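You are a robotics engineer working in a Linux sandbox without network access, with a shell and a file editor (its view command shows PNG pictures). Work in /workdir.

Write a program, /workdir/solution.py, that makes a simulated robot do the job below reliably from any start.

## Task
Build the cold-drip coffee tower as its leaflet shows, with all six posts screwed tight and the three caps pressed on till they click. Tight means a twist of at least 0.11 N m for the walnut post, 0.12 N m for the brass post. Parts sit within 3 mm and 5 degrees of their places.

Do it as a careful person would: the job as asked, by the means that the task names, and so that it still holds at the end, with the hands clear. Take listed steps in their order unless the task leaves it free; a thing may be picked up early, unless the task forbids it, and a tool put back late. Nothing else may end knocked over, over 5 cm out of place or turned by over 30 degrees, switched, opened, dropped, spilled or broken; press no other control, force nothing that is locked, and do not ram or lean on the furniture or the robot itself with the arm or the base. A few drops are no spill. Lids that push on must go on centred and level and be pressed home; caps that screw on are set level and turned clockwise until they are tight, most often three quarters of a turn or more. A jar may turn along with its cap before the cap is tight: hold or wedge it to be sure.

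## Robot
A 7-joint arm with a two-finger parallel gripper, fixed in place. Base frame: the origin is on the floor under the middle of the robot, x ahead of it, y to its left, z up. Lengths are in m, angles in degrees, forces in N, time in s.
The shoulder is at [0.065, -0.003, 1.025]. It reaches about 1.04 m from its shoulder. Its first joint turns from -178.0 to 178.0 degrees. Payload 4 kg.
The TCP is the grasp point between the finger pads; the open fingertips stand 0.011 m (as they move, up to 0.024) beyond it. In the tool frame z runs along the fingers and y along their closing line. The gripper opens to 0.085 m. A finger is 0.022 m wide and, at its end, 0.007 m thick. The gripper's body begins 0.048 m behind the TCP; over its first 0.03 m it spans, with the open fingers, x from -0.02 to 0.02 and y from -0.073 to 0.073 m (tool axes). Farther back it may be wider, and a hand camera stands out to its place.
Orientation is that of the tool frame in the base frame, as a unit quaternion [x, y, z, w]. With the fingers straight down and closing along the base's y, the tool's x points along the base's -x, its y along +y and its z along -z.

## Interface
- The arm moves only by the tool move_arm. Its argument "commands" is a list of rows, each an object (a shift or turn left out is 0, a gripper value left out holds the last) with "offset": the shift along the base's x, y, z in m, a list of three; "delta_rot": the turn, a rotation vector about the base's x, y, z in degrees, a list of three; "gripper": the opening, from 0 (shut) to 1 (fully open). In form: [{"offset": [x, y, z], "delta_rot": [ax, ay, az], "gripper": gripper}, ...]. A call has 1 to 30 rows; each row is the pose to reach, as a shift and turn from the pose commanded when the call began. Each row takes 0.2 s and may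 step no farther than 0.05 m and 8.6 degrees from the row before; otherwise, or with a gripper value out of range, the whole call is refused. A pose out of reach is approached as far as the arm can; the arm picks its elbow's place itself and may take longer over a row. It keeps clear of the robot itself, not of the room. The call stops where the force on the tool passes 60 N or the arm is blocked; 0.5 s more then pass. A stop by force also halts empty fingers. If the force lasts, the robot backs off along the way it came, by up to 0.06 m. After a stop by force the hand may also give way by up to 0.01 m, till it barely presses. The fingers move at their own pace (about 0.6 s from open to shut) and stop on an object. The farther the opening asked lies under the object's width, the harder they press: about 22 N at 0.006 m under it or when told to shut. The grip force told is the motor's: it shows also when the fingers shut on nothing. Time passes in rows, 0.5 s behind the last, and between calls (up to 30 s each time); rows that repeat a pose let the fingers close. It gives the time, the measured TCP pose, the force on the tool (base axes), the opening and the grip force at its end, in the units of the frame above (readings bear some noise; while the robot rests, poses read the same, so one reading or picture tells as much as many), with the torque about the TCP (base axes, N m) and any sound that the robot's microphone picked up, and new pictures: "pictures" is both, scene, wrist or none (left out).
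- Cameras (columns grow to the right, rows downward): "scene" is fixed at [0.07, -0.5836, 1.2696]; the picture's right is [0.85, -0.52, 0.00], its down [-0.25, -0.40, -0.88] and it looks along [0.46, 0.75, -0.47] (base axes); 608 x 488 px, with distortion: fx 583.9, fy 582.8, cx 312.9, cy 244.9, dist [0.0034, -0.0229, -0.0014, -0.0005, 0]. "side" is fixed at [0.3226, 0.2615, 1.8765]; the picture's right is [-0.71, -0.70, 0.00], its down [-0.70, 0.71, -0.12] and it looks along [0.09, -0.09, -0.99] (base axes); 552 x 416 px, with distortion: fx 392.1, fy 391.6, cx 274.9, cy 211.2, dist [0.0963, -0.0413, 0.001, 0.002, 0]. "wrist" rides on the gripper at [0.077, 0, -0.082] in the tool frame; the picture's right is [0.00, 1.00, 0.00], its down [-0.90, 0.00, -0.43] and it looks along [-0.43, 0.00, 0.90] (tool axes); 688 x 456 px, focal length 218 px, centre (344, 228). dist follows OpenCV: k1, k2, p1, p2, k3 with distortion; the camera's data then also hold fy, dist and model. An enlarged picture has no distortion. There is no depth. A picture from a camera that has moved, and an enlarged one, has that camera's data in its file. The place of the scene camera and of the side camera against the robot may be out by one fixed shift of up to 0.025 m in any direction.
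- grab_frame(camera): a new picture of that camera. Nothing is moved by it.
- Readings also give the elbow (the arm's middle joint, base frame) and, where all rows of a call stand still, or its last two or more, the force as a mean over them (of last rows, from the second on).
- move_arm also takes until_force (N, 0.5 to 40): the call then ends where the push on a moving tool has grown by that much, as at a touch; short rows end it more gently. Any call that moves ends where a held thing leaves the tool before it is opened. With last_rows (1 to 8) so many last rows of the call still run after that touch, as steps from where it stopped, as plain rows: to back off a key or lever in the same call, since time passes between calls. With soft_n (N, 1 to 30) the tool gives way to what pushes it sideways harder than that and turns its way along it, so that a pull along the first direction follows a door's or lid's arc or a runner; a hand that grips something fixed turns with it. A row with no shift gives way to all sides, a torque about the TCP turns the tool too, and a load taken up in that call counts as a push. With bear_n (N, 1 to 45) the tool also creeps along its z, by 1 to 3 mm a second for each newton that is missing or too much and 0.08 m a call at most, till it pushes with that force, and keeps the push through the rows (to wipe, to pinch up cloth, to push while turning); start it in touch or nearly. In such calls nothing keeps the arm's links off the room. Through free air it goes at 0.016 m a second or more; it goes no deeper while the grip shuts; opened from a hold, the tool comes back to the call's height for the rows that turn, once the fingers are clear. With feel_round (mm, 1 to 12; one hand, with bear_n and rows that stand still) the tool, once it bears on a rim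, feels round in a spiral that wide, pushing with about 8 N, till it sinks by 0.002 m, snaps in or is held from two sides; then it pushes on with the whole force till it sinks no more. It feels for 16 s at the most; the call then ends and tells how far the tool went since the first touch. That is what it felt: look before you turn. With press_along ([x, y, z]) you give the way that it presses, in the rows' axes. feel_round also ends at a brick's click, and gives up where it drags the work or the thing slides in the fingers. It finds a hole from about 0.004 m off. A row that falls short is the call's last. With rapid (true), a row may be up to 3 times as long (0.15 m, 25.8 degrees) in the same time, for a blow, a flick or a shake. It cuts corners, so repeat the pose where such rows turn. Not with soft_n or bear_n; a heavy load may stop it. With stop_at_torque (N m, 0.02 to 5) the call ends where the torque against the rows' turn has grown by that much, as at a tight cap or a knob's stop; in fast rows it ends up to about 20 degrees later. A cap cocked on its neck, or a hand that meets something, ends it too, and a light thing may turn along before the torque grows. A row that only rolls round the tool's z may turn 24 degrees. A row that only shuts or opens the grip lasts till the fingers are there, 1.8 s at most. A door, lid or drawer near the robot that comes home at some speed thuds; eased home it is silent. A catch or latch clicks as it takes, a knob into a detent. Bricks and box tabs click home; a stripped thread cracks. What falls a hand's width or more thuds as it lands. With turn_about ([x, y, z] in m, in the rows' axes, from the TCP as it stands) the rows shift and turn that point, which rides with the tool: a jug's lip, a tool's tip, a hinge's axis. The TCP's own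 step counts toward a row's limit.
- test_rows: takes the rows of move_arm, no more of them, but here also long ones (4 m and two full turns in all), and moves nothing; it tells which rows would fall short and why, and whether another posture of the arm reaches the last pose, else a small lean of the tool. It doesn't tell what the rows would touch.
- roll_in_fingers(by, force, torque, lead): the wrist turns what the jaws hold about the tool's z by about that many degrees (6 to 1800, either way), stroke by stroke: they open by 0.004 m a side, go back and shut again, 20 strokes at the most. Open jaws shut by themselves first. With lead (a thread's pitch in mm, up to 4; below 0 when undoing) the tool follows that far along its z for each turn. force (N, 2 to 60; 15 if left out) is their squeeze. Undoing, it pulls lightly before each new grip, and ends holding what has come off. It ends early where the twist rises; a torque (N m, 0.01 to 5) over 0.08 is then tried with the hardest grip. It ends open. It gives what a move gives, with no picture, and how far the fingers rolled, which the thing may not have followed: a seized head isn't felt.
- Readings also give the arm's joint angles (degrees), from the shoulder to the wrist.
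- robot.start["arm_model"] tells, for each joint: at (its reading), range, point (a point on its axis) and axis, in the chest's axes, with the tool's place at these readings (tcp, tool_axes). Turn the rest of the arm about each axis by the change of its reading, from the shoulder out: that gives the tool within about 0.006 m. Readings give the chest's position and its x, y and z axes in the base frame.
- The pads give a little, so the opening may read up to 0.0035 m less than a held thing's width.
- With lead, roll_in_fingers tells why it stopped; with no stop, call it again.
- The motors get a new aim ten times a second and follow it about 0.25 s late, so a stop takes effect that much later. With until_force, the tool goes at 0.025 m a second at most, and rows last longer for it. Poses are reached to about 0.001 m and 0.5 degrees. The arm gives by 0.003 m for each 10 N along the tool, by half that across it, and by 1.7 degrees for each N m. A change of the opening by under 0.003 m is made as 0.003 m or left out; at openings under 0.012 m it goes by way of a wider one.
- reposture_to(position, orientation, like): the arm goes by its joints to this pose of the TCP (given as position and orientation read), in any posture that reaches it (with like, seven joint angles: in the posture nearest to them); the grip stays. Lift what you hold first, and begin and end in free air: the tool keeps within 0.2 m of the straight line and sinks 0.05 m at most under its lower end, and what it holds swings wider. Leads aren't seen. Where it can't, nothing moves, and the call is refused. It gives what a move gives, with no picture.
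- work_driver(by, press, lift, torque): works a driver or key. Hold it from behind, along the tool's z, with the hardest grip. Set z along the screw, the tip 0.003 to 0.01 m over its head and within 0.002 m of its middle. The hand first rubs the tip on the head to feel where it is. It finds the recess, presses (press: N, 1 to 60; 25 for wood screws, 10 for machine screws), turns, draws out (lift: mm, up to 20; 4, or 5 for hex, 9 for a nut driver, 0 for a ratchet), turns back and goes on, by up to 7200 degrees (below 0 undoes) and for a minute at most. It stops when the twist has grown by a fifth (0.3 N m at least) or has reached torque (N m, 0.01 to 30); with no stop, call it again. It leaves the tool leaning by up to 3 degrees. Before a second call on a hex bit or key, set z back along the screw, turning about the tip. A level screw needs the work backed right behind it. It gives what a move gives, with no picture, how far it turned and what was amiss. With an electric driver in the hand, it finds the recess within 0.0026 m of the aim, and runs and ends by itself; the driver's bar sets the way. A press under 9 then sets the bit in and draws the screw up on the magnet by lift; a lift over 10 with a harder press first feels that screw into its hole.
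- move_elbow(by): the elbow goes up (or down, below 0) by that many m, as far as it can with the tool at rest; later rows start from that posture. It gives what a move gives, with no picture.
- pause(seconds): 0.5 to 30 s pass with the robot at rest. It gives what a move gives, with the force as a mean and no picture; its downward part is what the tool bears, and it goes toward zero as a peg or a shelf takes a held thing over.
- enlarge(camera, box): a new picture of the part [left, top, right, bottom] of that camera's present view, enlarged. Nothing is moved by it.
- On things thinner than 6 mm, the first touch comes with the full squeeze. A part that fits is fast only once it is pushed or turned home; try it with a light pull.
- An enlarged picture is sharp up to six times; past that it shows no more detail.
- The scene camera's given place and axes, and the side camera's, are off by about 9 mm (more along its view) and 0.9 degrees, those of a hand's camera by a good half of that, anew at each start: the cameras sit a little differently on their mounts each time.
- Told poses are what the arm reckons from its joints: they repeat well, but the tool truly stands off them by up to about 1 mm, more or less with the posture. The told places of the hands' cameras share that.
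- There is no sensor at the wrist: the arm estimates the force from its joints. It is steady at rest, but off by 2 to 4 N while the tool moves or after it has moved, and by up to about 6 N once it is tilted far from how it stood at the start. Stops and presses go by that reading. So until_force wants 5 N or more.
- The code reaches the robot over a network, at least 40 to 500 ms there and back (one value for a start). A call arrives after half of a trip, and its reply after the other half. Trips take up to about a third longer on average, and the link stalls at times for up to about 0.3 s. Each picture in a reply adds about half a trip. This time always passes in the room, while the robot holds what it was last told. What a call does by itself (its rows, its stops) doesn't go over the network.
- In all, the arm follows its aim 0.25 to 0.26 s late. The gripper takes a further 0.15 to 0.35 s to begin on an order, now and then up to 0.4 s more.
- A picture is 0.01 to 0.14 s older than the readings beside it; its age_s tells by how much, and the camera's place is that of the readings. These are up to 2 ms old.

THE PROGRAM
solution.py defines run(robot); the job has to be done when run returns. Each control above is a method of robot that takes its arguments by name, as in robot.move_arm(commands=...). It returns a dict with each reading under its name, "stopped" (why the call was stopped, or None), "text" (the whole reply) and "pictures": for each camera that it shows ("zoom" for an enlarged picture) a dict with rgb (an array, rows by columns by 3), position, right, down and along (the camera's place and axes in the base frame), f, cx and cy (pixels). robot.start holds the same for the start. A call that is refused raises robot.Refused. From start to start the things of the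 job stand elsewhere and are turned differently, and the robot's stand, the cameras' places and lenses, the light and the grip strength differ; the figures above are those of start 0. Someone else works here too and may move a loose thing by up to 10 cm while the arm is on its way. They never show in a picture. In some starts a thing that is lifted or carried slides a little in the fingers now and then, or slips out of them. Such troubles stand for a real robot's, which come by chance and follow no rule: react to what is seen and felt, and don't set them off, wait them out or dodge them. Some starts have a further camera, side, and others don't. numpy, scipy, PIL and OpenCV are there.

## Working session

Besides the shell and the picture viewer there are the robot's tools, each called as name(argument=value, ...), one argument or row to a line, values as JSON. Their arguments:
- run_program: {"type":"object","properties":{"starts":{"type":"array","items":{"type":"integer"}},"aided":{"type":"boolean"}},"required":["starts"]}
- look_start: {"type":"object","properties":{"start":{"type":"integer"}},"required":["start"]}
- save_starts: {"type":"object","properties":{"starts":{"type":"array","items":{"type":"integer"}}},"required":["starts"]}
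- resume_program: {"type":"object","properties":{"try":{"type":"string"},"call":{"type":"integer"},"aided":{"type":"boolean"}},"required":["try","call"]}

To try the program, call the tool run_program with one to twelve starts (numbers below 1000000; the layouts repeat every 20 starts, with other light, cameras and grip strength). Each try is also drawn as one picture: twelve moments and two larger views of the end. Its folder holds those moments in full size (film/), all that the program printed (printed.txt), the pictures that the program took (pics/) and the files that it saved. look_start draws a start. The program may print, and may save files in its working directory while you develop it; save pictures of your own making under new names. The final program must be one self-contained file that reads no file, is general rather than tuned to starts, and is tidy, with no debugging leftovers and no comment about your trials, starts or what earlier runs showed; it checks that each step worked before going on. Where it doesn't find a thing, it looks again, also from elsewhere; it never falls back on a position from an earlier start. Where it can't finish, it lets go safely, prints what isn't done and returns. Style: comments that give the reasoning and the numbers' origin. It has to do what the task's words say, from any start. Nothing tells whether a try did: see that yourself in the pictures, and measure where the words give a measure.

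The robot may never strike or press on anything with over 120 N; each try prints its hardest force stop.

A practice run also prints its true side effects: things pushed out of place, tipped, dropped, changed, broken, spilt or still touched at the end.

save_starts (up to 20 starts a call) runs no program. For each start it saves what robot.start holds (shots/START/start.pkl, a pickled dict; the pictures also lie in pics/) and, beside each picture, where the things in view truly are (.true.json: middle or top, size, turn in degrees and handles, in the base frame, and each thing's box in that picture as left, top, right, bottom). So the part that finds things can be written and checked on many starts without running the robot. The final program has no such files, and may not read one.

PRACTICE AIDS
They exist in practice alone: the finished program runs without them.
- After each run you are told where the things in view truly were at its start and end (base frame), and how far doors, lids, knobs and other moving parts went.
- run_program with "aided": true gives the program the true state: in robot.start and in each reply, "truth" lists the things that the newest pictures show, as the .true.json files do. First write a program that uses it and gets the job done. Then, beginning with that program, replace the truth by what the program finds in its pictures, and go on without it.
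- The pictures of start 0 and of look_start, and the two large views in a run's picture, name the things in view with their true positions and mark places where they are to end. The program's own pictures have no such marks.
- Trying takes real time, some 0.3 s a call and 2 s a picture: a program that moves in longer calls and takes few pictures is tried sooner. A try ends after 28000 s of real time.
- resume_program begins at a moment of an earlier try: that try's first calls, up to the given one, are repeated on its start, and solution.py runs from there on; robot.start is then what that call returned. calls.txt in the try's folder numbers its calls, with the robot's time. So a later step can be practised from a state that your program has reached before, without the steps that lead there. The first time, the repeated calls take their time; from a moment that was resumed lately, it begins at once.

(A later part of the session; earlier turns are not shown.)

```bash
cd /workdir && cat dev/z_debug.py dev/z_drop.py dev/z_bias.py dev/mk.sh dev/pv.py; cat src/b_shapes.py
```

```text
# ============ development logging (not part of the final program)
import pickle as _pk, time as _time, traceback as _tb, sys as _sys, builtins as _bi
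np.set_printoptions(suppress=True, linewidth=200, precision=1)
_LOG = open('dbg.txt', 'w'); _V = []; _J = []; _N = [0]; _T0 = _time.time(); _TRUTH = []
def _log(*a): _bi.print(*a, file=_LOG, flush=True)
def print(*a):
    t = f"[{_N[0]} t={_J[0].arm.state['time']:.0f} rt={_time.time()-_T0:.0f}]"; _log('##', t, *a)
    if not str(a[0]).startswith('Step'): _bi.print(t, *a)
def _d(t): return f"{t.shape.name}@{t.foot*1e3} tilt {t.tilt:.1f} h{heading_of(t.axis):.0f}"
def _state(job):
    tt = lambda t: (t.shape.name, t.foot.copy(), t.axes.copy())
    r = job.room
    return dict(loose=[tt(t) for t in r.loose], tower=[tt(t) for t in r.tower.parts], held=job.held and tt(job.held), table=r.table, board=r.board,
                cam=(job.camera.shift, job.camera.twist, job.camera.gain), done=job.done)
def _flush():
    for v in _V:
        if 'after' not in v: v['after'] = _state(_J[0])
_call = Arm.call
def _c(self, control, **k):
    _flush(); _N[0] += 1
    try: return _call(self, control, **k)
    finally:
        s = self.state; ex = {a: s[a] for a in ('heard', 'fingers rolled', 'strokes') if s.get(a)}
        kk = {a: b for a, b in k.items() if a not in ('commands', 'position', 'orientation', 'like')}
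        _log(f"  {_N[0]} {control[:6]} {len(k.get('commands', []))} {kk or ''} t={s['time']:.0f} p={np.array(s['position'])*1e3} e={(self.pose.tcp-self.aim.tcp)*1e3} F={np.array(s['force'])} w={s['width']*1e3:.1f} j={np.round(s['joint angles']).astype(int)} el={(s['elbow']-SHOULDER)@np.cross(unit((self.pose.wrist-SHOULDER)*FLAT),UP)*1e3:.0f} {ex or ''} {str(s['stopped'] or '')[:90]}")
Arm.call = _c
_pic = Arm.picture
def _p(self, box, camera):
    _N[0] += 1; v = _pic(self, box, camera); f = _sys._getframe(1)
    while f.f_code.co_name == 'close_up': f = f.f_back
    _V.append(dict(n=_N[0], tag=f.f_code.co_name, pic=dict(f=v.focal, cx=v.centre[0] + .5, cy=v.centre[1] + .5, position=v.told_eye, right=v.told_axes[:, 0], down=v.told_axes[:, 1], along=v.told_axes[:, 2]),
                   tcp=self.pose.tcp, axes=self.pose.axes, w=self.opening, before=_state(_J[0])))
    _LASTV[:] = [v]; return v
_LASTV = []
Arm.picture = _p
def _wrap(cls, name, after, before=lambda *a: None):
    f = getattr(cls, name)
    def g(self, *a):
        b = before(self, *a); r = None
        try:
            r = f(self, *a); return r
        finally:
            try: after(self, b, r, *a)
            except Exception: _log(_tb.format_exc())
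    setattr(cls, name, g)
_init = Job.__init__
def _i(self, robot): _init(self, robot); _J.append(self)
Job.__init__ = _i
_wrap(Job, 'calibrate', lambda s, b, r: _log('calibrated', s.camera.shift*1e3, np.radians(turn_of(s.camera.twist))*1e3, s.room.table*1e3, s.camera.gain*10))
_wrap(Job, 'survey', lambda s, b, r: _log('survey board', len(s.room.board), 'tower', s.room.tower.parts and (_d(s.room.tower.parts[0]), round(heading_of(s.room.tower.parts[0].axes[:, 0]), 1), round(edge_match(s.views, s.room.tower, s.room.loose), 2)), *[f"\n     {_d(t)} {match(s.views, t, s.room.things()):.2f}" for t in s.room.loose]))
_wrap(Job, 'confirm', lambda s, b, r, v, t: _log(f'confirm {_N[0]}', _d(t), f"m={match(v, t, s.room.things()):.2f} e={edge_match(v, t, s.room.things()):.2f}"))
def _sb(s, seat): return s.held.shifted(), seat.goal.foot, heading_of(s.room.tower.parts[0].axes[:, 0])
def _sa(s, b, r, seat):
    part = s.arm.pose.carrying(s.held)
    _log(f'sight {_N[0]} held moved', (s.held.foot-b[0].foot)*1e3, turn_of(s.held.axes@b[0].axes.T), 'goal', seat.goal.foot*1e3, 'moved', (seat.goal.foot-b[1])*1e3, f"yaw {heading_of(s.room.tower.parts[0].axes[:, 0]):.1f} e={edge_match(_LASTV, part, s.room.things()):.2f} p={paint_match(_LASTV, part, s.room.things()):.2f} tower={edge_match(_LASTV, s.room.tower, [part]):.2f}")
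_wrap(Job, 'sight', _sa, _sb)
_wrap(Job, 'lower', lambda s, b, r, seat, roll: s.held and _log('LOWERED', seat.shape.name, 'foot off', (s.arm.pose.carrying(s.held).foot-seat.goal.foot)*1e3, f'tilt {s.arm.pose.carrying(s.held).tilt:.1f}'))
_holds = Seat.holds
def _h(self, t):
    if _sys._getframe(1).f_code.co_name == 'accept': _log(f'accept {_N[0]}', t.shape.name, (t.middle-self.goal.middle)*1e3, f'tilt {t.tilt:.1f} m={match(_LASTV, t, _J[0].room.things()):.2f}')
    return _holds(self, t)
Seat.holds = _h
def _tb4(s, thing, plan):
    roll, held, seat, fr = plan; a = Pose.putting(held, thing.rolled(roll)); b = Pose.putting(held, seat.goal.rolled(fr))
    _log('TRANSFER', _d(thing), '->', _d(seat.goal), f"lean {angle_between(a.way,-UP):.0f}/{angle_between(b.way,-UP):.0f}", a.posture()[3:], b.posture()[3:])
_wrap(Job, 'transfer', lambda *a: None, _tb4)
_run = run
def run(robot):
    try: _run(robot)
    except Exception: _log(_tb.format_exc()); _bi.print(_tb.format_exc()[-900:])
    _flush(); _pk.dump(_V, open('views.pkl', 'wb'))

# ============ development: deliberate drops with the truth logged (not part of the final program)
_DROP = dict(p=0.55, done=set(), rng=None, truth=[], first=0)
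_travel = Job.travel
def _truth(job):
    _N[0] += 1; r = job.arm.robot.grab_frame(camera='scene'); T = r.get('truth') or []
    return T['things'] if isinstance(T, dict) else T
def _tr(self, pose, opening=None):
    D = _DROP
    if D['rng'] is None: D['rng'] = np.random.default_rng(int(self.arm.wide['rgb'].sum()) % 100000); D['first'] = int(D['rng'].choice([2, 5, 8, 11])); _log('FIRST', D['first'])
    if self.held and _sys._getframe(1).f_code.co_name == 'lower' and not _sys._getframe(1).f_locals['seat'].on_table and self.done not in D['done'] and self.done >= D['first']:
        D['done'].add(self.done)
        if D['rng'].random() < D['p']:
            arm = self.arm; arm.raise_elbow()
            poses = self.room.route(arm.aim, pose, arm.opening, self.held, arm.posture(arm.aim))
            rows = [row for a, b in zip([arm.aim] + poses, poses) for row in straight(a, b)]
            k = int(len(rows) * D['rng'].uniform(0.15, 0.85)); rows = rows[max(0, k - 27) * 0:k + 3][:30]; k = min(k, len(rows) - 1)
            cmds = [{"offset": (p.tcp - arm.aim.tcp).tolist(), "delta_rot": turn_of(p.axes @ arm.aim.axes.T).tolist()} for p in rows]
            cmds[max(0, k - 1)]['gripper'] = min(1, (GRIPS[self.held.shape].width + .008) / .085)
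            before = _truth(self); arm.aim = rows[-1]; name = self.held.shape.name
            try: arm.call('move_arm', commands=cmds)
            except Dropped: pass
            arm.call('pause', seconds=3)
            _log('DROPPED', name, 'near', rows[k].tcp * 1e3)
            D['pending'] = before
            raise Dropped(f'(let go on purpose: {name})')
    return _travel(self, pose, opening)
Job.travel = _tr
_NAMES = {'tower base':BASE,'ring shelf':SHELF,'blue-banded beaker':BEAKER,'beaker lid':LID,'steel filter cup':CUP,'drip screen':SCREEN,'amber water jar':JAR,'jar lid':JAR_LID,'walnut post':WALNUT_POST,'brass post':BRASS_POST,'post cap':CAP}
_survey = Job.survey
def _sv(self):
    t0 = _time.process_time(); _survey(self); T = _truth(self); room = self.room
    _DROP['truth'].append((_N[0], T)); _pk.dump(_DROP['truth'], open('truths.pkl', 'wb'))
    old = _DROP.pop('pending', None)
    for t in T:
        s, c = _NAMES[t['name']], np.array(t['centre'])
        if s is BASE: continue
        moved = old is not None and all(norm(c - o['centre']) > .004 for o in old if o['name'] == t['name'])
        d = min([norm(u.middle - c) for u in room.things() if u.shape is s] + [1])
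        if moved or d > .008:
            u = min([u for u in room.things() if u.shape is s], key=lambda u: norm(u.middle - c), default=None)
            _log('TRUTH', 'FOUND' if d <= .008 else 'MISSED', s.name, 'rel', (c - room.tower.parts[0].foot) * 1e3, 'tilt', t['tilt'], f'err {d*1e3:.0f} tilt {u.tilt if u else -1:.0f} cpu {_time.process_time()-t0:.0f}')
        if d > .008 and c[2] > .7:
            room.loose = [u for u in room.loose if u.shape is not s or match(self.views, u, room.things()) > SURE]
            if self.missing(s) > 0:
                trials = [p.shifted(c - p.middle) for p in resting_poses(s, np.zeros(3), [t['tilt']])]
                sc = [settle(self.views, p, room.things()) for p in trials]
                room.loose.append(trials[int(np.argmax(sc))]); _log('TRUTH put', _d(room.loose[-1]), round(max(sc), 2))
    _flush(); _pk.dump(_V, open('views.pkl', 'wb'))
Job.survey = _sv

# ============ development: deliberate aim errors, with the tower's truth logged (not part of the final program)
_B = dict(rng=None, bias={}, on=None)
def _truth(job):
    _N[0] += 1; r = job.arm.robot.grab_frame(camera='scene'); T = r.get('truth') or []
    return T['things'] if isinstance(T, dict) else T
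_sight = Job.sight
def _sg(self, seat):
    B = _B
    if B['rng'] is None: B['rng'] = np.random.default_rng(int(self.arm.wide['rgb'].sum()) % 100000)
    if B['on'] is not None and B['on'][0] is self.held: self.held.foot = self.held.foot - B['on'][1]
    B['on'] = None
    _sight(self, seat)
    if not seat.on_table:
        if self.done not in B['bias']:
            B['bias'][self.done] = B['rng'].uniform(1.0, 2.0) * MM * level(B['rng'].uniform(0, 360))
            _log('BIAS', seat.shape.name, np.round(B['bias'][self.done] * 1e3, 2))
        b = self.arm.pose.axes.T @ B['bias'][self.done]
        self.held.foot = self.held.foot + b; B['on'] = (self.held, b)
Job.sight = _sg
_release = Job.release
def _rl(self):
    B = _B
    if B['on'] is not None and B['on'][0] is self.held: self.held.foot = self.held.foot - B['on'][1]
    B['on'] = None; B['bias'][self.done] = np.zeros(3)
    return _release(self)
Job.release = _rl
_wrap(Job, 'set_down', lambda s, b, r, seat, home: _log('POKE', seat.shape.name, r))
_step = Job.step
def _st(self, number, closely):
    try: return _step(self, number, closely)
    finally:
        for t in _truth(self):
            if t['name'] == 'tower base': _log('BASE', number, np.round(np.array(t['centre']) * 1e3, 1), {k: v for k, v in t.items() if k in ('yaw', 'turn', 'tilt')})
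Job.step = _st
#!/bin/sh
# mk.sh            -> final solution.py ; mk.sh d [extra.py] -> with development logging
cd /workdir; cat src/[a-y]_*.py > solution.py
[ -n "$1" ] && cat dev/z_debug.py >> solution.py
[ -n "$2" ] && cat "$2" >> solution.py
python -m py_compile solution.py && wc -l solution.py
import sys,cv2,glob,numpy as np
ims=[]
for a in sys.argv[1:]:
    if '_' in a: d='/workdir/runs/'+a; continue
    lo,hi=map(int,(a+'-'+a).split('-')[:2])
    for n,f in zip([int(l.split()[0]) for l in open(d+'/calls.txt') if 'enlarge' in l],sorted(glob.glob(d+'/pics/*_zoom.png'))):
        if lo<=n<=hi:
            im=cv2.imread(f); cv2.putText(im,f'{d[-3:]} call {n}',(5,25),0,0.8,(0,255,255),2); ims.append(im)
cols=3 if len(ims)!=4 else 2; w=620
ims=[cv2.resize(i,(w,int(w*0.663)),interpolation=cv2.INTER_AREA) for i in ims]
while len(ims)%cols: ims.append(ims[0]*0)
cv2.imwrite('/workdir/pics/a.png',np.vstack([np.hstack(ims[i:i+cols]) for i in range(0,len(ims),cols)]))

# ---------------------------------------------------------------------------- the parts

class Shape:
    """A solid of revolution.  Its profile runs from the foot outwards, up and back to the axis
    in rows of radius, height and the paint of the face that begins there."""

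    def __init__(self, name, profile, fallen=(), trio=None):
        self.name, self.trio, self.tilts = name, trio, (0, *fallen)
        self.profile = np.array([row[:2] for row in profile], float) * MM
        self.paints = [row[2] for row in profile[:-1]]
        self.steps = np.diff(self.profile, axis=0)
        self.radius, self.height = self.profile.max(0)
        self.size = np.hypot(2 * self.radius, self.height)
        # A rim shows where the profile bends sharply or the paint changes.
        way = unit(self.steps)
        self.rims = [i for i in range(len(way)) if self.profile[i, 0] > 0
                     and (i == 0 or way[i] @ way[i - 1] < 0.8 or self.paints[i] != self.paints[i - 1])]

    def depth(self, tilt):
        """How far the lowest point lies under the middle at this tilt."""
        r, z = self.profile.T
        a = np.radians(tilt)
        return (r * np.sin(a) - (z - self.height / 2) * np.cos(a)).max()

    def hides(self, points, eye):
        """Which points the solid hides from the eye; both are in the solid's own frame."""
        ray = unit(eye - points)[:, None]
        p = points[:, None]
        (r0, z0), (dr, dz) = self.profile[:-1].T, self.steps.T
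        # Each face is a cone, dz * r = dz * r0 + dr * (z - z0): a quadratic along the ray.
        offset, slope = dz * r0 + dr * (p[..., 2] - z0), dr * ray[..., 2]
        a = dz ** 2 * (ray[..., :2] ** 2).sum(-1) - slope ** 2 + 1e-18
        b = dz ** 2 * (p * ray)[..., :2].sum(-1) - offset * slope
        c = dz ** 2 * (p[..., :2] ** 2).sum(-1) - offset ** 2
        square = np.where(dz == 0, 0, b * b - a * c)
        hidden = np.zeros(len(points), bool)
        for sign in (-1, 1):
            t = (sign * np.sqrt(np.abs(square)) - b) / a
            hit = p + t[..., None] * ray
            along = ((norm(hit[..., :2]) - r0) * dr + (hit[..., 2] - z0) * dz) / (dr ** 2 + dz ** 2)
            hidden |= ((square >= 0) & (t > 0.5 * MM) & (along > 0) & (along < 1)
                       & ((offset + slope * t) * dz >= 0)).any(1)
        return hidden

    def outline(self, eye, spacing):
        """Points and tangents of the rims and silhouettes for an eye in the solid's frame."""
        points, tangents = [], []
        for r, z in self.profile[self.rims]:
            count = max(10, int(2 * np.pi * r / spacing))
            around = np.arange(count) * 360 / count
            points.append(r * level(around) + z * UP)
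            tangents.append(level(around + 90))
        bearing, last = heading_of(eye), None
        for i, ((r, z), (dr, dz)) in enumerate(zip(self.profile, self.steps)):
            if dz < 0:
                continue
            # The face looks at the eye up to this angle either side of the eye's bearing.
            cosine = (r * dz + dr * (eye[2] - z)) / (dz * norm(eye[:2]) + 1e-12)
            edge = np.degrees(np.arccos(np.clip(cosine, -1, 1)))
            for side in (-1, 1):
                if 0 < edge < 180:
                    count = max(1, int(np.hypot(dr, dz) / spacing))
                    share = (np.arange(count)[:, None] + 0.5) / count
                    out = level(bearing + side * edge)
                    points.append(r * out + z * UP + share * (dr * out + dz * UP))
                    tangents.append(np.tile(unit(dr * out + dz * UP), (count, 1)))
                if last is not None and i not in self.rims:     # a dome: on along the soft rim
                    count = int(np.radians(abs(edge - last)) * r / spacing)
                    around = bearing + side * np.linspace(last, edge, count + 2)[1:-1]
                    points.append(r * level(around) + z * UP)
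                    tangents.append(level(around + 90))
            last = edge
        return np.concatenate(points), np.concatenate(tangents)

    @functools.cache
    def skin(self, spacing):
        """Points spread over the faces, with their outward normals and paints."""
        points, normals, paints = [], [], []
        for (r, z), (dr, dz), paint in zip(self.profile, self.steps, self.paints):
            rings = max(1, round(np.hypot(dr, dz) / spacing))
            for share in (np.arange(rings) + 0.5) / rings:
                count = max(5, round(2 * np.pi * (r + share * dr) / spacing))
                out = level((np.arange(count) + share * rings / 2) * 360 / count)
                points.append((r + share * dr) * out + (z + share * dz) * UP)
                normals.append(unit(dz * out - dr * UP))
                paints += [paint] * count
        return np.concatenate(points), np.concatenate(normals), np.array(paints)


# The parts' sizes, measured in calibrated close-up pictures.  "fallen" are the tilts at which a
# profile lies firmly on a flat top; "trio" stands three times on the circle of the posts.
POST_CIRCLE = 61 * MM
STUD = Shape("stud", [(3.5, 22, "brass"), (3.5, 34, "brass"), (0, 34)])
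HOLE = Shape("hole", [(4.8, 10, None), (0, 10)])
BASE = Shape("base", [(0, 0, "wood"), (84.8, 0, "wood"), (84.8, 19.5, "wood"), (83.6, 22, "wood"),
                      (33.7, 22, "brass"), (33.7, 26, "brass"), (29.7, 26, "brass"),
                      (29.7, 22, "wood"), (0, 22)], trio=STUD)
SHELF = Shape("shelf", [(26.05, 0, "wood"), (76.8, 0, "wood"), (76.8, 10, "wood"),
                        (26.05, 10, "wood"), (26.05, 0)], trio=HOLE)
BEAKER = Shape("beaker", [(0, 0, "glass"), (29, 0, "glass"), (29, 30, "blue"), (29, 43.5, "glass"),
                          (29, 70, "glass"), (25.9, 70, "glass"), (25.9, 5, "glass"), (0, 5)],
               fallen=(90, 180))
LID = Shape("beaker lid", [(10.8, 0, "blue"), (25, 0, "blue"), (25, 7, "blue"), (29, 7, "blue"),
                           (29, 17, "blue"), (10.8, 17, None), (10.8, 0)], fallen=(90, 180))
CUP = Shape("filter cup", [(0, 0, "steel"), (24.9, 0, "steel"), (24.9, 26, "steel"),
                           (31, 26, "steel"), (31, 29, "steel"), (24.9, 29, "steel"),
                           (24.9, 70, "steel"), (22, 70, "steel"), (22, 5, "steel"), (0, 5)],
            fallen=(76, 98, 180))
SCREEN = Shape("drip screen", [(0, 0, "white"), (21.1, 0, "white"), (21.1, 4, "white"),
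                               (5.9, 4, "white"), (5.9, 82.5, "white"), (0, 82.5)], fallen=(101,))
JAR = Shape("jar", [(0, 0, "brass"), (14, 0, "brass"), (14, 16, "amber"), (25, 29, "amber"),
                    (25, 40, "brass"), (31, 40, "brass"), (31, 43.5, "brass"), (27.9, 43.5, "amber"),
                    (27.9, 95, "amber"), (25.1, 95, "amber"), (25.1, 43.5, "amber"), (0, 43.5)],
            fallen=(67, 180))
JAR_LID = Shape("jar lid", [(0, 0, "wood"), (24.5, 0, "wood"), (24.5, 7, "wood"), (28.9, 7, "wood"),
                            (28.9, 15, "wood"), (26.9, 17.2, "wood"), (8, 17.2, "brass"),
                            (8, 30, "brass"), (6, 32, "brass"), (0, 32)], fallen=(90, 146))
WALNUT_POST = Shape("walnut post", [(0, 0, "wood"), (11.7, 0, "wood"), (11.7, 108, "wood"),
                                    (3.5, 108, "brass"), (3.5, 130.5, "brass"), (0, 130.5)], fallen=(90,))
BRASS_POST = Shape("brass post", [(0, 0, "brass"), (8.65, 0, "brass"), (8.65, 105, "brass"),
                                  (3.4, 105, "brass"), (3.4, 123, "brass"), (0, 123)], fallen=(90,))
CAP = Shape("cap", [(0, 12, "black"), (4.2, 12, "black"), (4.2, 0, "black"), (9.5, 0, "black"),
                    (9.5, 12.5, "black"), (8.75, 15.8, "black"), (6.7, 18.4, "black"),
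                    (3.7, 20, "black"), (0, 20)], fallen=(90, 180))


class Thing:
    """A shape at a pose: the middle of its foot, and its axes (z runs from foot to top)."""

    size_doubt = 0.02       # as a share of its size: the half millimetre by which blur shifts an edge

    def __init__(self, shape, foot, axes=np.eye(3)):
        self.shape, self.foot, self.axes = shape, np.array(foot, float), np.array(axes)

    @classmethod
    def resting(cls, shape, spot, tilt=0, heading=0):
        """The shape on a flat top, its middle over the spot and its top end towards the heading."""
        axes = turn(UP * heading) @ turn([0, tilt, 0])
        return cls(shape, spot + UP * shape.depth(tilt) - axes[:, 2] * shape.height / 2, axes)

    @property
    def axis(self):
        return self.axes[:, 2]

    @property
    def middle(self):
        return self.foot + self.axis * self.shape.height / 2

    @property
    def tilt(self):
        return angle_between(self.axis, UP)

    @property
    def bottom(self):
        return self.middle[2] - self.shape.depth(self.tilt)

    def shifted(self, shift=0.0):
        return Thing(self.shape, self.foot + shift, self.axes)

    def rolled(self, angle):
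        return Thing(self.shape, self.foot, self.axes @ turn(UP * angle))

    def skin(self):
        """Points on the surface, closer together than a finger is thick."""
        return np.concatenate([piece.world(piece.shape.skin(4 * MM)[0]) for piece in self.pieces()])

    def local(self, points):
        return (points - self.foot) @ self.axes

    def world(self, points):
        return self.foot + points @ self.axes.T

    def move(self, shift, rotation, about=None):
        """Turn the thing about a point (its middle, if none is given) and shift it."""
        about = self.middle if about is None else about
        self.foot = about + turn(rotation) @ (self.foot - about) + shift
        self.axes = turn(rotation) @ self.axes

    def pieces(self):
        """The thing itself and its three studs or holes."""
        places = self.world(POST_CIRCLE * level(np.arange(3) * 120)) if self.shape.trio else []
        return [self] + [Thing(self.shape.trio, place, self.axes) for place in places]

    def distance(self, points):
        """How far points are from the thing, taken as solid (negative inside)."""
        q = self.local(points)
        r, z = norm(q[..., :2])[..., None], q[..., 2:]
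        (r0, z0), (dr, dz) = self.shape.profile[:-1].T, self.shape.steps.T
        out, along = r - np.maximum(r0, r0 + dr), np.abs(z - z0 - dz / 2) - dz / 2
        each = np.hypot(np.maximum(out, 0), np.maximum(along, 0)) + np.minimum(np.maximum(out, along), 0)
        return each[..., dz > 0].min(-1)

    def hides(self, points, eye):
        hidden = np.zeros(len(points), bool)
        near = norm(np.cross(self.middle - eye, unit(points - eye))) < self.shape.size / 2
        if near.any():
            hidden[near] = self.shape.hides(self.local(points[near]), self.local(eye))
        return hidden


class Tower:
    """The base and all that is built on it, which moves as one."""

    shape, size_doubt = BASE, 0.002     # it is ten times as tall as a small part

    def __init__(self, parts=()):
        self.parts = list(parts)

    @property
    def middle(self):
        return self.parts[0].middle

    def pieces(self):
        """What tells the tower's place; the screen does not, since it may lean in its cup."""
        return [piece for part in self.parts if part.shape is not SCREEN for piece in part.pieces()]

    def move(self, shift, rotation):
        about = self.middle
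        for part in self.parts:
            part.move(shift, rotation, about)

    def hides(self, points, eye):
        return np.any([part.hides(points, eye) for part in self.parts], 0)
```

```bash
cd /workdir && export OMP_NUM_THREADS=1 OPENBLAS_NUM_THREADS=1 && python dev/pv.py 020_start124 214-240 && cat src/a_head.py src/c_see.py
```

```text
"""Build the cold-drip coffee tower that the leaflet shows.

Every part is a solid of revolution, so one tool serves for all seeing: a part's outline is
laid on the edges in the wrist camera's pictures.  That finds the parts, calibrates the camera,
tells how a part sits in the fingers and checks each finished step.  Lengths are in m and angles
in degrees, but for the tables of shapes, which are in mm.
"""
import functools
import itertools

import cv2
import numpy as np
from scipy import ndimage
from scipy.spatial import KDTree
from scipy.spatial.transform import Rotation

MM = 1e-3
UP = np.array([0.0, 0.0, 1.0])
FLAT = np.array([1.0, 1.0, 0.0])


class Trouble(Exception):
    """A step did not work; its caller looks again and tries anew, or gives up."""


# ---------------------------------------------------------------------------- geometry

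def norm(v):
    return np.linalg.norm(v, axis=-1)


def unit(v):
    v = np.asarray(v, float)
    return v / np.maximum(norm(v), 1e-12)[..., None]


def wrap(angle, period=360):
    return (angle + period / 2) % period - period / 2


def turn(vector):
    """The matrix of a rotation vector."""
    return Rotation.from_rotvec(vector, degrees=True).as_matrix()


def turn_of(matrix):
    """The rotation vector of a matrix."""
    return Rotation.from_matrix(matrix).as_rotvec(degrees=True)


def level(heading):
    """The level unit vector(s) of a heading."""
    a = np.radians(heading)
    return np.stack([np.cos(a), np.sin(a), 0 * a], -1)


def heading_of(v):
    return np.degrees(np.arctan2(v[1], v[0]))


def angle_between(a, b):
    return np.degrees(np.arctan2(norm(np.cross(a, b)), a @ b))


def swing(a, b):
    """The rotation vector that takes direction a to b by the shortest way."""
    return unit(np.cross(a, b)) * angle_between(a, b)


# ---------------------------------------------------------------------------- seeing

# Each paint's log(red / green), log(green / blue) and log(green) against the table's wood, as
# middle and half-width of the range that it takes from shadow to highlight.
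WOOD_COLOUR = np.array([120.0, 84.0, 64.0])
PAINTS = {"wood": ((0.31, 0.22, 0.0), (0.11, 0.14, 0.8)),
          "brass": ((0.24, 0.68, 0.2), (0.18, 0.3, 0.9)),
          "amber": ((0.3, 0.58, 0.55), (0.15, 0.28, 0.45)),
          "blue": ((-0.37, -0.43, 0.1), (0.22, 0.22, 0.8)),
          "glass": ((-0.04, -0.04, 0.85), (0.11, 0.09, 0.5)),
          "white": ((0.04, 0.01, 1.0), (0.1, 0.11, 0.45)),
          "steel": ((0.06, 0.01, -0.1), (0.11, 0.11, 0.75)),
          "black": ((0.04, -0.02, -0.6), (0.13, 0.12, 0.75)),
          "grey": ((0.02, 0.0, 0.5), (0.1, 0.12, 0.9))}


def edge_strength(slope, colour):
    """Wood grain changes by under 4 % a pixel and the parts' edges by more, in any light."""
    contrast = (slope / (norm(colour) + 30)) ** 3
    return contrast / (contrast + 0.04 ** 3)


class Camera:
    """What has been learnt of the wrist camera: its shift and turn on the mount, in its own
    axes, and the gains that bring its colours to a common scale."""

    def __init__(self):
        self.shift, self.twist, self.gain = np.zeros(3), np.eye(3), np.ones(3)


class View:
    """One picture with its camera's pose."""

    def __init__(self, picture, camera, hand=None):
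        self.camera, self.hand, self.rgb = camera, hand, picture["rgb"]
        # The told centre counts from the pixels' corner, numpy from their middle.
        self.focal, self.centre = picture["f"], np.array([picture["cx"], picture["cy"]]) - 0.5
        told = np.column_stack([picture[k] for k in ("right", "down", "along")])
        self.told_axes = Rotation.from_matrix(told).as_matrix()
        self.told_eye = np.array(picture["position"], float)
        self.smooth = cv2.GaussianBlur(self.rgb.astype(np.float32), (0, 0), 0.8)
        self.maps, self.before = {}, None       # `before` may be an earlier view from this place

    @property
    def eye(self):
        return self.told_eye + self.told_axes @ self.camera.shift

    @property
    def axes(self):
        return self.told_axes @ self.camera.twist

    def project(self, points):
        q = (points - self.eye) @ self.axes
        return self.centre + self.focal * q[..., :2] / np.maximum(q[..., 2:], 0.01)

    def rays(self, pixels):
        return unit(np.c_[(pixels - self.centre) / self.focal, np.ones(len(pixels))] @ self.axes.T)

    def inside(self, pixels, border=3):
        height, width = self.rgb.shape[:2]
        u, v = pixels[..., 0], pixels[..., 1]
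        return (u > border) & (u < width - 1 - border) & (v > border) & (v < height - 1 - border)

    def pixel_size(self, point):
        return max(0.01, (point - self.eye) @ self.axes[:, 2]) / self.focal

    def read(self, image, points, layer=...):
        """The image's values where the points show, and which of them are in the picture."""
        pixels = self.project(points)
        inside = self.inside(pixels)
        u, v = np.moveaxis((pixels + 0.5).astype(int) * inside[..., None], -1, 0)
        return image[v, u, layer], inside

    def paint_map(self, paint):
        """How like the paint each pixel is, from 0 to 1."""
        if paint not in self.maps:
            middle, half = PAINTS[paint]
            own = np.log(WOOD_COLOUR[1] + 8) + middle[2] + np.array([middle[0], 0, -middle[1]])
            logs = np.log(self.smooth * self.camera.gain + 8)
            # A burnt-out channel may be as bright as the paint would have it.
            brighter = np.maximum((logs - own).max(-1, keepdims=True), 0)
            red, green, blue = np.moveaxis(np.where(self.smooth > 245, own + brighter, logs), -1, 0)
            colour = np.dstack([red - green, green - blue, green - np.log(WOOD_COLOUR[1] + 8)])
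            self.maps[paint] = (1 / (1 + (((colour - middle) / half) ** 2).sum(-1) ** 3)).astype("f2")
        return self.maps[paint]

    def edge_map(self):
        """How strong an edge there is within a pixel or two, for eight directions of its normal."""
        if "edges" not in self.maps:
            dv, du = np.gradient(self.smooth, axis=(0, 1))
            steepest = np.hypot(norm(du), norm(dv)) + 1e-6
            layers = []
            for c, s, _ in level(np.arange(8) * 22.5).astype(np.float32):
                slope = norm(c * du + s * dv)
                layer = edge_strength(slope, self.smooth) * (slope / steepest) ** 8
                layers.append(cv2.GaussianBlur(cv2.dilate(layer, np.ones((2, 2))), (0, 0), 0.7))
            self.maps["edges"] = np.dstack(layers).astype("f2")
        return self.maps["edges"]

    def change_map(self):
        """How clearly each pixel differs from the earlier view, from 0 to 1; 0.5 if there is none."""
        if "change" not in self.maps:
            change = np.full(self.rgb.shape[:2], 0.5)
            if self.before:
                # The two eyes are under a mm apart, so any likely distance serves to align them.
                pixels = np.moveaxis(np.indices(change.shape)[::-1], 0, -1)
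                source = self.before.project(self.eye + 0.5 * self.rays(pixels.reshape(-1, 2)))
                earlier = cv2.remap(self.before.smooth, source.reshape(pixels.shape).astype(np.float32), None,
                                    cv2.INTER_LINEAR, borderMode=cv2.BORDER_REPLICATE)
                earlier *= np.median(self.smooth / (earlier + 1), (0, 1))
                difference = norm(cv2.GaussianBlur(self.smooth - earlier, (0, 0), 1))
                change = cv2.GaussianBlur(edge_strength(difference / 2, self.smooth), (0, 0), 1.5)
            self.maps["change"] = change.astype("f2")
        return self.maps["change"]

    def faces(self, thing, others, spacing):
        """Points on the thing's visible faces, sorted by paint; those seen at a graze are left out."""
        points, normals, paints = thing.shape.skin(spacing)
        points, normals = thing.world(points), normals @ thing.axes.T
        seen = (normals * unit(self.eye - points)).sum(1) > 0.3
        seen[seen] = self.sees(points[seen], [thing] + [o for o in others if o is not thing])
        return {paint: points[seen & (paints == paint)] for paint in PAINTS if paint in paints[seen]}

    def sees(self, points, blockers):
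        seen = np.ones(len(points), bool)
        for blocker in blockers + ([self.hand] if self.hand else []):
            if seen.any():
                seen[seen] = ~blocker.hides(points[seen], self.eye)
        return seen

    def outline(self, thing, others, spacing):
        """The thing's visible edge points, and their normals in the picture."""
        points, tangents = [], []
        for piece in thing.pieces():
            p, t = piece.shape.outline(piece.local(self.eye), spacing)
            points.append(piece.world(p))
            tangents.append(t @ piece.axes.T)
        points, tangents = np.concatenate(points), np.concatenate(tangents)
        seen = self.sees(points, [thing] + [o for o in others if o is not thing])
        points, tangents = points[seen], tangents[seen]
        way = unit(self.project(points + 0.1 * MM * tangents) - self.project(points))
        return points, way[:, ::-1] * [1, -1]

    def edges(self, points, normals, reach):
        """Offsets (pixels) and strengths (0 to 1) of the edges met along each normal."""
        steps = np.arange(-np.ceil(reach) - 1, np.ceil(reach) + 1.1, 0.5)
        line = self.project(points)[:, None] + steps[:, None] * normals[:, None]
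        sideways = normals[:, None, ::-1] * [1, -1]
        colours = sum(cv2.remap(self.smooth, (line + k * sideways).astype(np.float32), None,
                                cv2.INTER_LINEAR, borderMode=cv2.BORDER_REPLICATE)
                      for k in (-1.5, 0, 1.5)) / 3
        slope = norm(colours[:, 2:] - colours[:, :-2])
        before, here, after = slope[:, :-2], slope[:, 1:-1], slope[:, 2:]
        offsets = steps[2:-2] + 0.25 * (before - after) / np.minimum(before - 2 * here + after, -1e-6)
        peaks = (here > before) & (here >= after) & self.inside(line[:, 2:-2])
        return np.where(peaks, offsets, 0), peaks * edge_strength(here, colours[:, 2:-2])


def freedom(shift, tilt=0.0, yaw=0.0, axes=np.eye(3)):
    """How far a fit may be expected to move a thing: shifts (mm) along the axes, turns about
    the first two and about the third.  The columns are twists of one standard deviation."""
    spread = np.r_[np.ones(3) * shift * MM, np.radians(np.r_[np.ones(2) * tilt, yaw])]
    return np.kron(np.eye(2), axes) * spread


def fit(views, free, others=(), start=3.0, calibrate=False):
    """Move things, given as {thing: freedom}, till their outlines lie on the pictures' edges.

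    Each outline point is drawn to the edges within a window that narrows from `start` (mm) to
    a pixel.  With `calibrate` the camera's mount is adjusted too.  Sizes count as a little unsure,
    or a tenth of a millimetre of blur would be read as a millimetre of distance."""
    others = list(free) + [o for o in others if o not in free]
    sizes = slice(6 * len(free), 7 * len(free))
    count = 7 * len(free) + 6
    mount = freedom(5, 0.6, 0.6) * calibrate                # as the robot's description tells
    total, window = np.zeros(count), start * MM
    for window in list(window / 1.6 ** np.arange(np.log(start / 0.3) / np.log(1.6))) + [0.3 * MM] * 2:
        terms = []
        for view in views:
            for i, (thing, give) in enumerate(free.items()):
                pixel = view.pixel_size(thing.middle)
                points, normals = view.outline(thing, others, max(3 * pixel, thing.shape.size / 60))
                if not len(points):
                    continue
                width = max(0.8, window / pixel)
                # How many pixels a point moves along its normal for each m that it moves in space.
                q = (points - view.eye) @ view.axes
                rate = np.c_[normals, -(normals * q[:, :2]).sum(1) / q[:, 2]] * view.focal / q[:, 2:]
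                world = rate @ view.axes.T
                rows = np.zeros((len(points), count))
                rows[:, 6 * i:6 * i + 6] = np.c_[world, np.cross(points - thing.middle, world)] @ give
                if not calibrate:
                    rows[:, sizes.start + i] = thing.size_doubt * (world * (points - thing.middle)).sum(1)
                rows[:, -6:] = -np.c_[rate, np.cross(q, rate)] @ mount
                terms.append((rows, *view.edges(points, normals, 2.5 * width), width))
        step = np.zeros(count)
        for _ in range(6):
            matrix, vector = np.eye(count), -total
            for rows, offsets, strengths, width in terms:
                pull = strengths * np.exp(-0.5 * ((offsets - (rows @ step)[:, None]) / width) ** 2)
                aim = (pull * offsets).sum(1) / (pull.sum(1) + 1e-9)
                # Neighbours err alike, so a point counts as if it were two windows unsure.
                weight = pull.sum(1) / (pull.sum(1) + 0.3) / (2 * width) ** 2
                matrix = matrix + rows.T @ (rows * weight[:, None])
                vector = vector + rows.T @ (weight * aim)
            step = np.linalg.solve(matrix, vector)
        step[sizes] = 0
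        total += step
        for i, (thing, give) in enumerate(free.items()):
            twist = give @ step[6 * i:6 * i + 6]
            thing.move(twist[:3], np.degrees(twist[3:]))
        if calibrate:
            camera, twist = views[0].camera, mount @ step[-6:]
            camera.shift = camera.shift + camera.twist @ twist[:3]
            camera.twist = camera.twist @ turn(np.degrees(twist[3:]))


def edge_hits(views, thing, others):
    """How well each point of the thing's visible outline lies on an edge, from 0 to 1."""
    hits = [np.zeros(0)]
    for view in views:
        pixel = view.pixel_size(thing.middle)
        points, normals = view.outline(thing, list(others), 3 * pixel)
        if len(points):
            width = max(0.8, 0.4 * MM / pixel)
            offsets, strengths = view.edges(points, normals, 2 * width)
            best = (strengths * np.exp(-0.5 * (offsets / width) ** 2)).max(1)
            hits.append(best[view.inside(view.project(points))])
    return np.concatenate(hits)


def edge_match(views, thing, others=()):
    """The share of the thing's visible outline that lies on edges."""
    hits = edge_hits(views, thing, others)
    return hits.sum() / (len(hits) + 5)


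def blend(shares):
    """One figure for a thing's several paints; the paint that agrees least counts most."""
    return (np.mean(shares, 0) + np.min(shares, 0)) / 2


def paint_match(views, thing, others=()):
    """How well the thing's faces have their paints."""
    likeness = {}
    for view in views:
        for paint, points in view.faces(thing, others, thing.shape.size / 25).items():
            values, inside = view.read(view.paint_map(paint), points)
            likeness.setdefault(paint, []).extend(values[inside].astype(float))
    return blend([np.mean(values) for values in likeness.values() if len(values) >= 5] or [0])


def match(views, thing, others=()):
    """How well a thing explains the pictures, from 0 to 1."""
    return edge_match(views, thing, others) * np.sqrt(paint_match(views, thing, others))


def novelty(views, thing, others=()):
    """The share of the thing's faces that looks different from the earlier views."""
    values = [values[inside] for view in views if view.before
              for points in view.faces(thing, others, thing.shape.size / 12).values()
              for values, inside in [view.read(view.change_map(), points)]]
    return sum(v.sum(dtype=float) for v in values) / (sum(map(len, values)) + 5)


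def scan(views, model, spots):
    """A rough match of the model when it is shifted by each of many spots.

    Within a tile of 8 cm a thing looks much the same, so one template serves for a tile.  Only a
    spot's three best views count, since something may stand in the way in the others."""
    scores = np.zeros((len(views), len(spots)))
    tile_of = np.unique(np.floor(spots / 0.08) @ [1, 1e2, 1e4], return_inverse=True)[1]
    for tile, (row, view) in itertools.product(range(tile_of.max() + 1), enumerate(views)):
        index = np.flatnonzero(tile_of == tile)
        centre = spots[index].mean(0)
        thing = model.shifted(centre)
        if not view.inside(view.project(thing.middle), -20):
            continue
        shifts, shares = spots[index, None] - centre, [np.zeros(len(index))]
        faces = view.faces(thing, [], model.shape.size / 8)
        for paint, points in faces.items():
            values, inside = view.read(view.paint_map(paint), points[::1 + len(points) // 8] + shifts)
            shares.append((values * inside).sum(1, float) / (inside.sum(1) + 0.1))
        paint = blend(shares[1:] or shares) * view.inside(view.project(thing.middle + shifts[:, 0]))
        likely = paint > 0.45               # the edges cost more, so they are read only here
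        if likely.any():
            points, normals = view.outline(thing, [], model.shape.size / 16)
            layers = np.round(np.degrees(np.arctan2(*normals.T[::-1])) / 22.5).astype(int) % 8
            values, inside = view.read(view.edge_map(), points + shifts[likely], layers)
            edges = (values * inside).sum(1, float) / (inside.sum(1) + 5)
            points = np.concatenate(list(faces.values()))
            change = view.read(view.change_map(), points[::1 + len(points) // 12] + shifts[likely])[0]
            scores[row, index[likely]] = edges * np.sqrt(paint[likely]) * (0.5 + change.mean(1, float))
    return np.sort(scores, 0)[-3:].mean(0)


def overlaps(thing, others):
    """Whether the thing reaches so far into one of the others that both cannot be true.  It may
    well dip half way into the mouth of a hollow one."""
    core = thing.middle + 0.6 * (thing.world(thing.shape.skin(thing.shape.size / 6)[0]) - thing.middle)
    for other in others:
        hollow = other.shape in (BEAKER, CUP, JAR, SHELF) and other.shape is not thing.shape
        if (norm(other.middle - thing.middle) < (other.shape.size + thing.shape.size) / 2
                and (other.distance(core) < 0).mean() > (0.5 if hollow else 0.15)):
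            return True
    return False


def resting_poses(shape, spot, tilts):
    """The shape over a spot at each tilt, in steps of heading that move its ends by 12 mm or less."""
    poses = []
    for tilt in tilts:
        count = max(8, int(np.pi * shape.size * np.sin(np.radians(tilt)) / 0.012)) if tilt % 180 else 1
        poses += [Thing.resting(shape, spot, tilt, heading) for heading in np.arange(count) * 360 / count]
    return poses


def any_poses(shape):
    """The shape with its middle at the origin, turned every way.  A shelf's two sides are alike."""
    tilts = range(0, 75, 12) if shape.trio else range(0, 181, 18 if shape.size > 0.05 else 45)
    return [pose.shifted(-pose.middle) for pose in resting_poses(shape, np.zeros(3), tilts)]


def settle(views, thing, others):
    """Fit a roughly placed thing; the result is its match, lessened where one view alone shows it."""
    near = [view for view in views if view.inside(view.project(thing.middle))]
    if thing.shape.trio:
        fit(near, {thing: freedom(4)}, others, start=4)
        rest = [other for other in others if other is not thing]
        thing.axes = max((thing.rolled(yaw) for yaw in range(-60, 60, 3)),
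                         key=lambda trial: edge_match(near, trial, rest)).axes
    fit(near, {thing: freedom(4, 6, 3, thing.axes)}, others, start=4)
    return match(near, thing, others) * (1 if len(near) >= min(2, len(views)) else 0.6)


def distinct(pairs, count, others):
    """The best few pairs of match and thing that can all be true together with the other things."""
    found = []
    for score, thing in sorted(pairs, key=lambda pair: -pair[0]):
        if len(found) < count and not overlaps(thing, list(others) + [t for _, t in found]):
            found.append((score, thing))
    return found


def search(views, models, count, spots, others):
    """Up to `count` things that are one of the models shifted by one of the spots, best first, as
    pairs of match and thing.  Something new is likelier to be the part that is missed."""
    rough = []
    for model in models if len(spots) else []:
        scores = scan(views, model, spots)
        for _ in range(4 * count + 6):
            best = scores.argmax()
            rough.append((scores[best], model.shifted(spots[best])))
            scores[norm((spots - spots[best])[:, :2]) < model.shape.radius] = 0
    fine, starts = [], []
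    for score, thing in sorted(rough, key=lambda pair: -pair[0]):
        if score < 0.08 or len(fine) > 2 * count + 2 * np.sqrt(len(models)):
            break
        # Three tries at one place are enough, or they would crowd out the other places.
        if sum(norm(start - thing.middle) < thing.shape.size / 3 for start in starts) < 3 + len(models) // 25:
            if not overlaps(thing, others):
                starts.append(thing.middle)
                fine.append((settle(views, thing, others) * (1 + novelty(views, thing, others) / 3), thing))
    return distinct(fine, count, others)


def find_board(views, table):
    """Points that cover the leaflet's board, which the hand has to keep off.

    Its print is the only rich pattern over the table, so the features that two views share
    at some height lie on one plane, the board's."""
    sift, points = cv2.SIFT_create(), [np.zeros((0, 3))]
    features = [sift.detectAndCompute(cv2.cvtColor(view.rgb, cv2.COLOR_RGB2GRAY), None) for view in views]
    for (one, (keys1, looks1)), (two, (keys2, looks2)) in itertools.combinations(zip(views, features), 2):
        pairs = [best for best, second in cv2.BFMatcher().knnMatch(looks1, looks2, 2)
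                 if best.distance < 0.7 * second.distance] if min(len(keys1), len(keys2)) > 1 else []
        if pairs:
            a = one.rays(np.array([keys1[m.queryIdx].pt for m in pairs]))
            b = two.rays(np.array([keys2[m.trainIdx].pt for m in pairs]))
            across, apart = np.cross(a, b), two.eye - one.eye
            crossing = one.eye + a * ((np.cross(apart, b) * across).sum(1) / norm(across) ** 2)[:, None]
            points.append(crossing[(np.abs(unit(across) @ apart) < 2 * MM) & (norm(across) > 0.1)])
    points = np.concatenate(points)
    heights = points[:, 2] - table          # over the trays and the flat parts, and not beyond the table
    points = points[(heights > 0.035) & (heights < 0.35) & (norm(points[:, :2]) < 1.2)]
    on_board, dice = np.zeros(len(points), bool), np.random.default_rng(0)
    for _ in range(500 if len(points) > 20 else 0):
        a, b, c = dice.choice(points, 3, replace=False)
        normal = unit(np.cross(b - a, c - a))
        if 0.01 < abs(normal[2]) < 0.8:
            on_board = max(on_board, np.abs((points - a) @ normal) < 4 * MM, key=np.sum)
    if on_board.sum() < 20:
        return np.zeros((0, 3))
    centre = points[on_board].mean(0)
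    normal = np.linalg.svd(points[on_board] - centre, full_matrices=False)[2][2]
    along = unit(np.cross(normal, UP))
    rise = np.cross(along, normal) / np.cross(along, normal)[2]
    # The print leaves a margin of up to 6 cm, and the board stands 0.27 m high.
    left, right = np.percentile((points[on_board] - centre) @ along, [2, 98]) + [-0.06, 0.06]
    return np.array([centre + s * along + (z - centre[2]) * rise for s in np.arange(left, right, 0.008)
                     for z in np.arange(table, table + 0.27, 0.008)])
```

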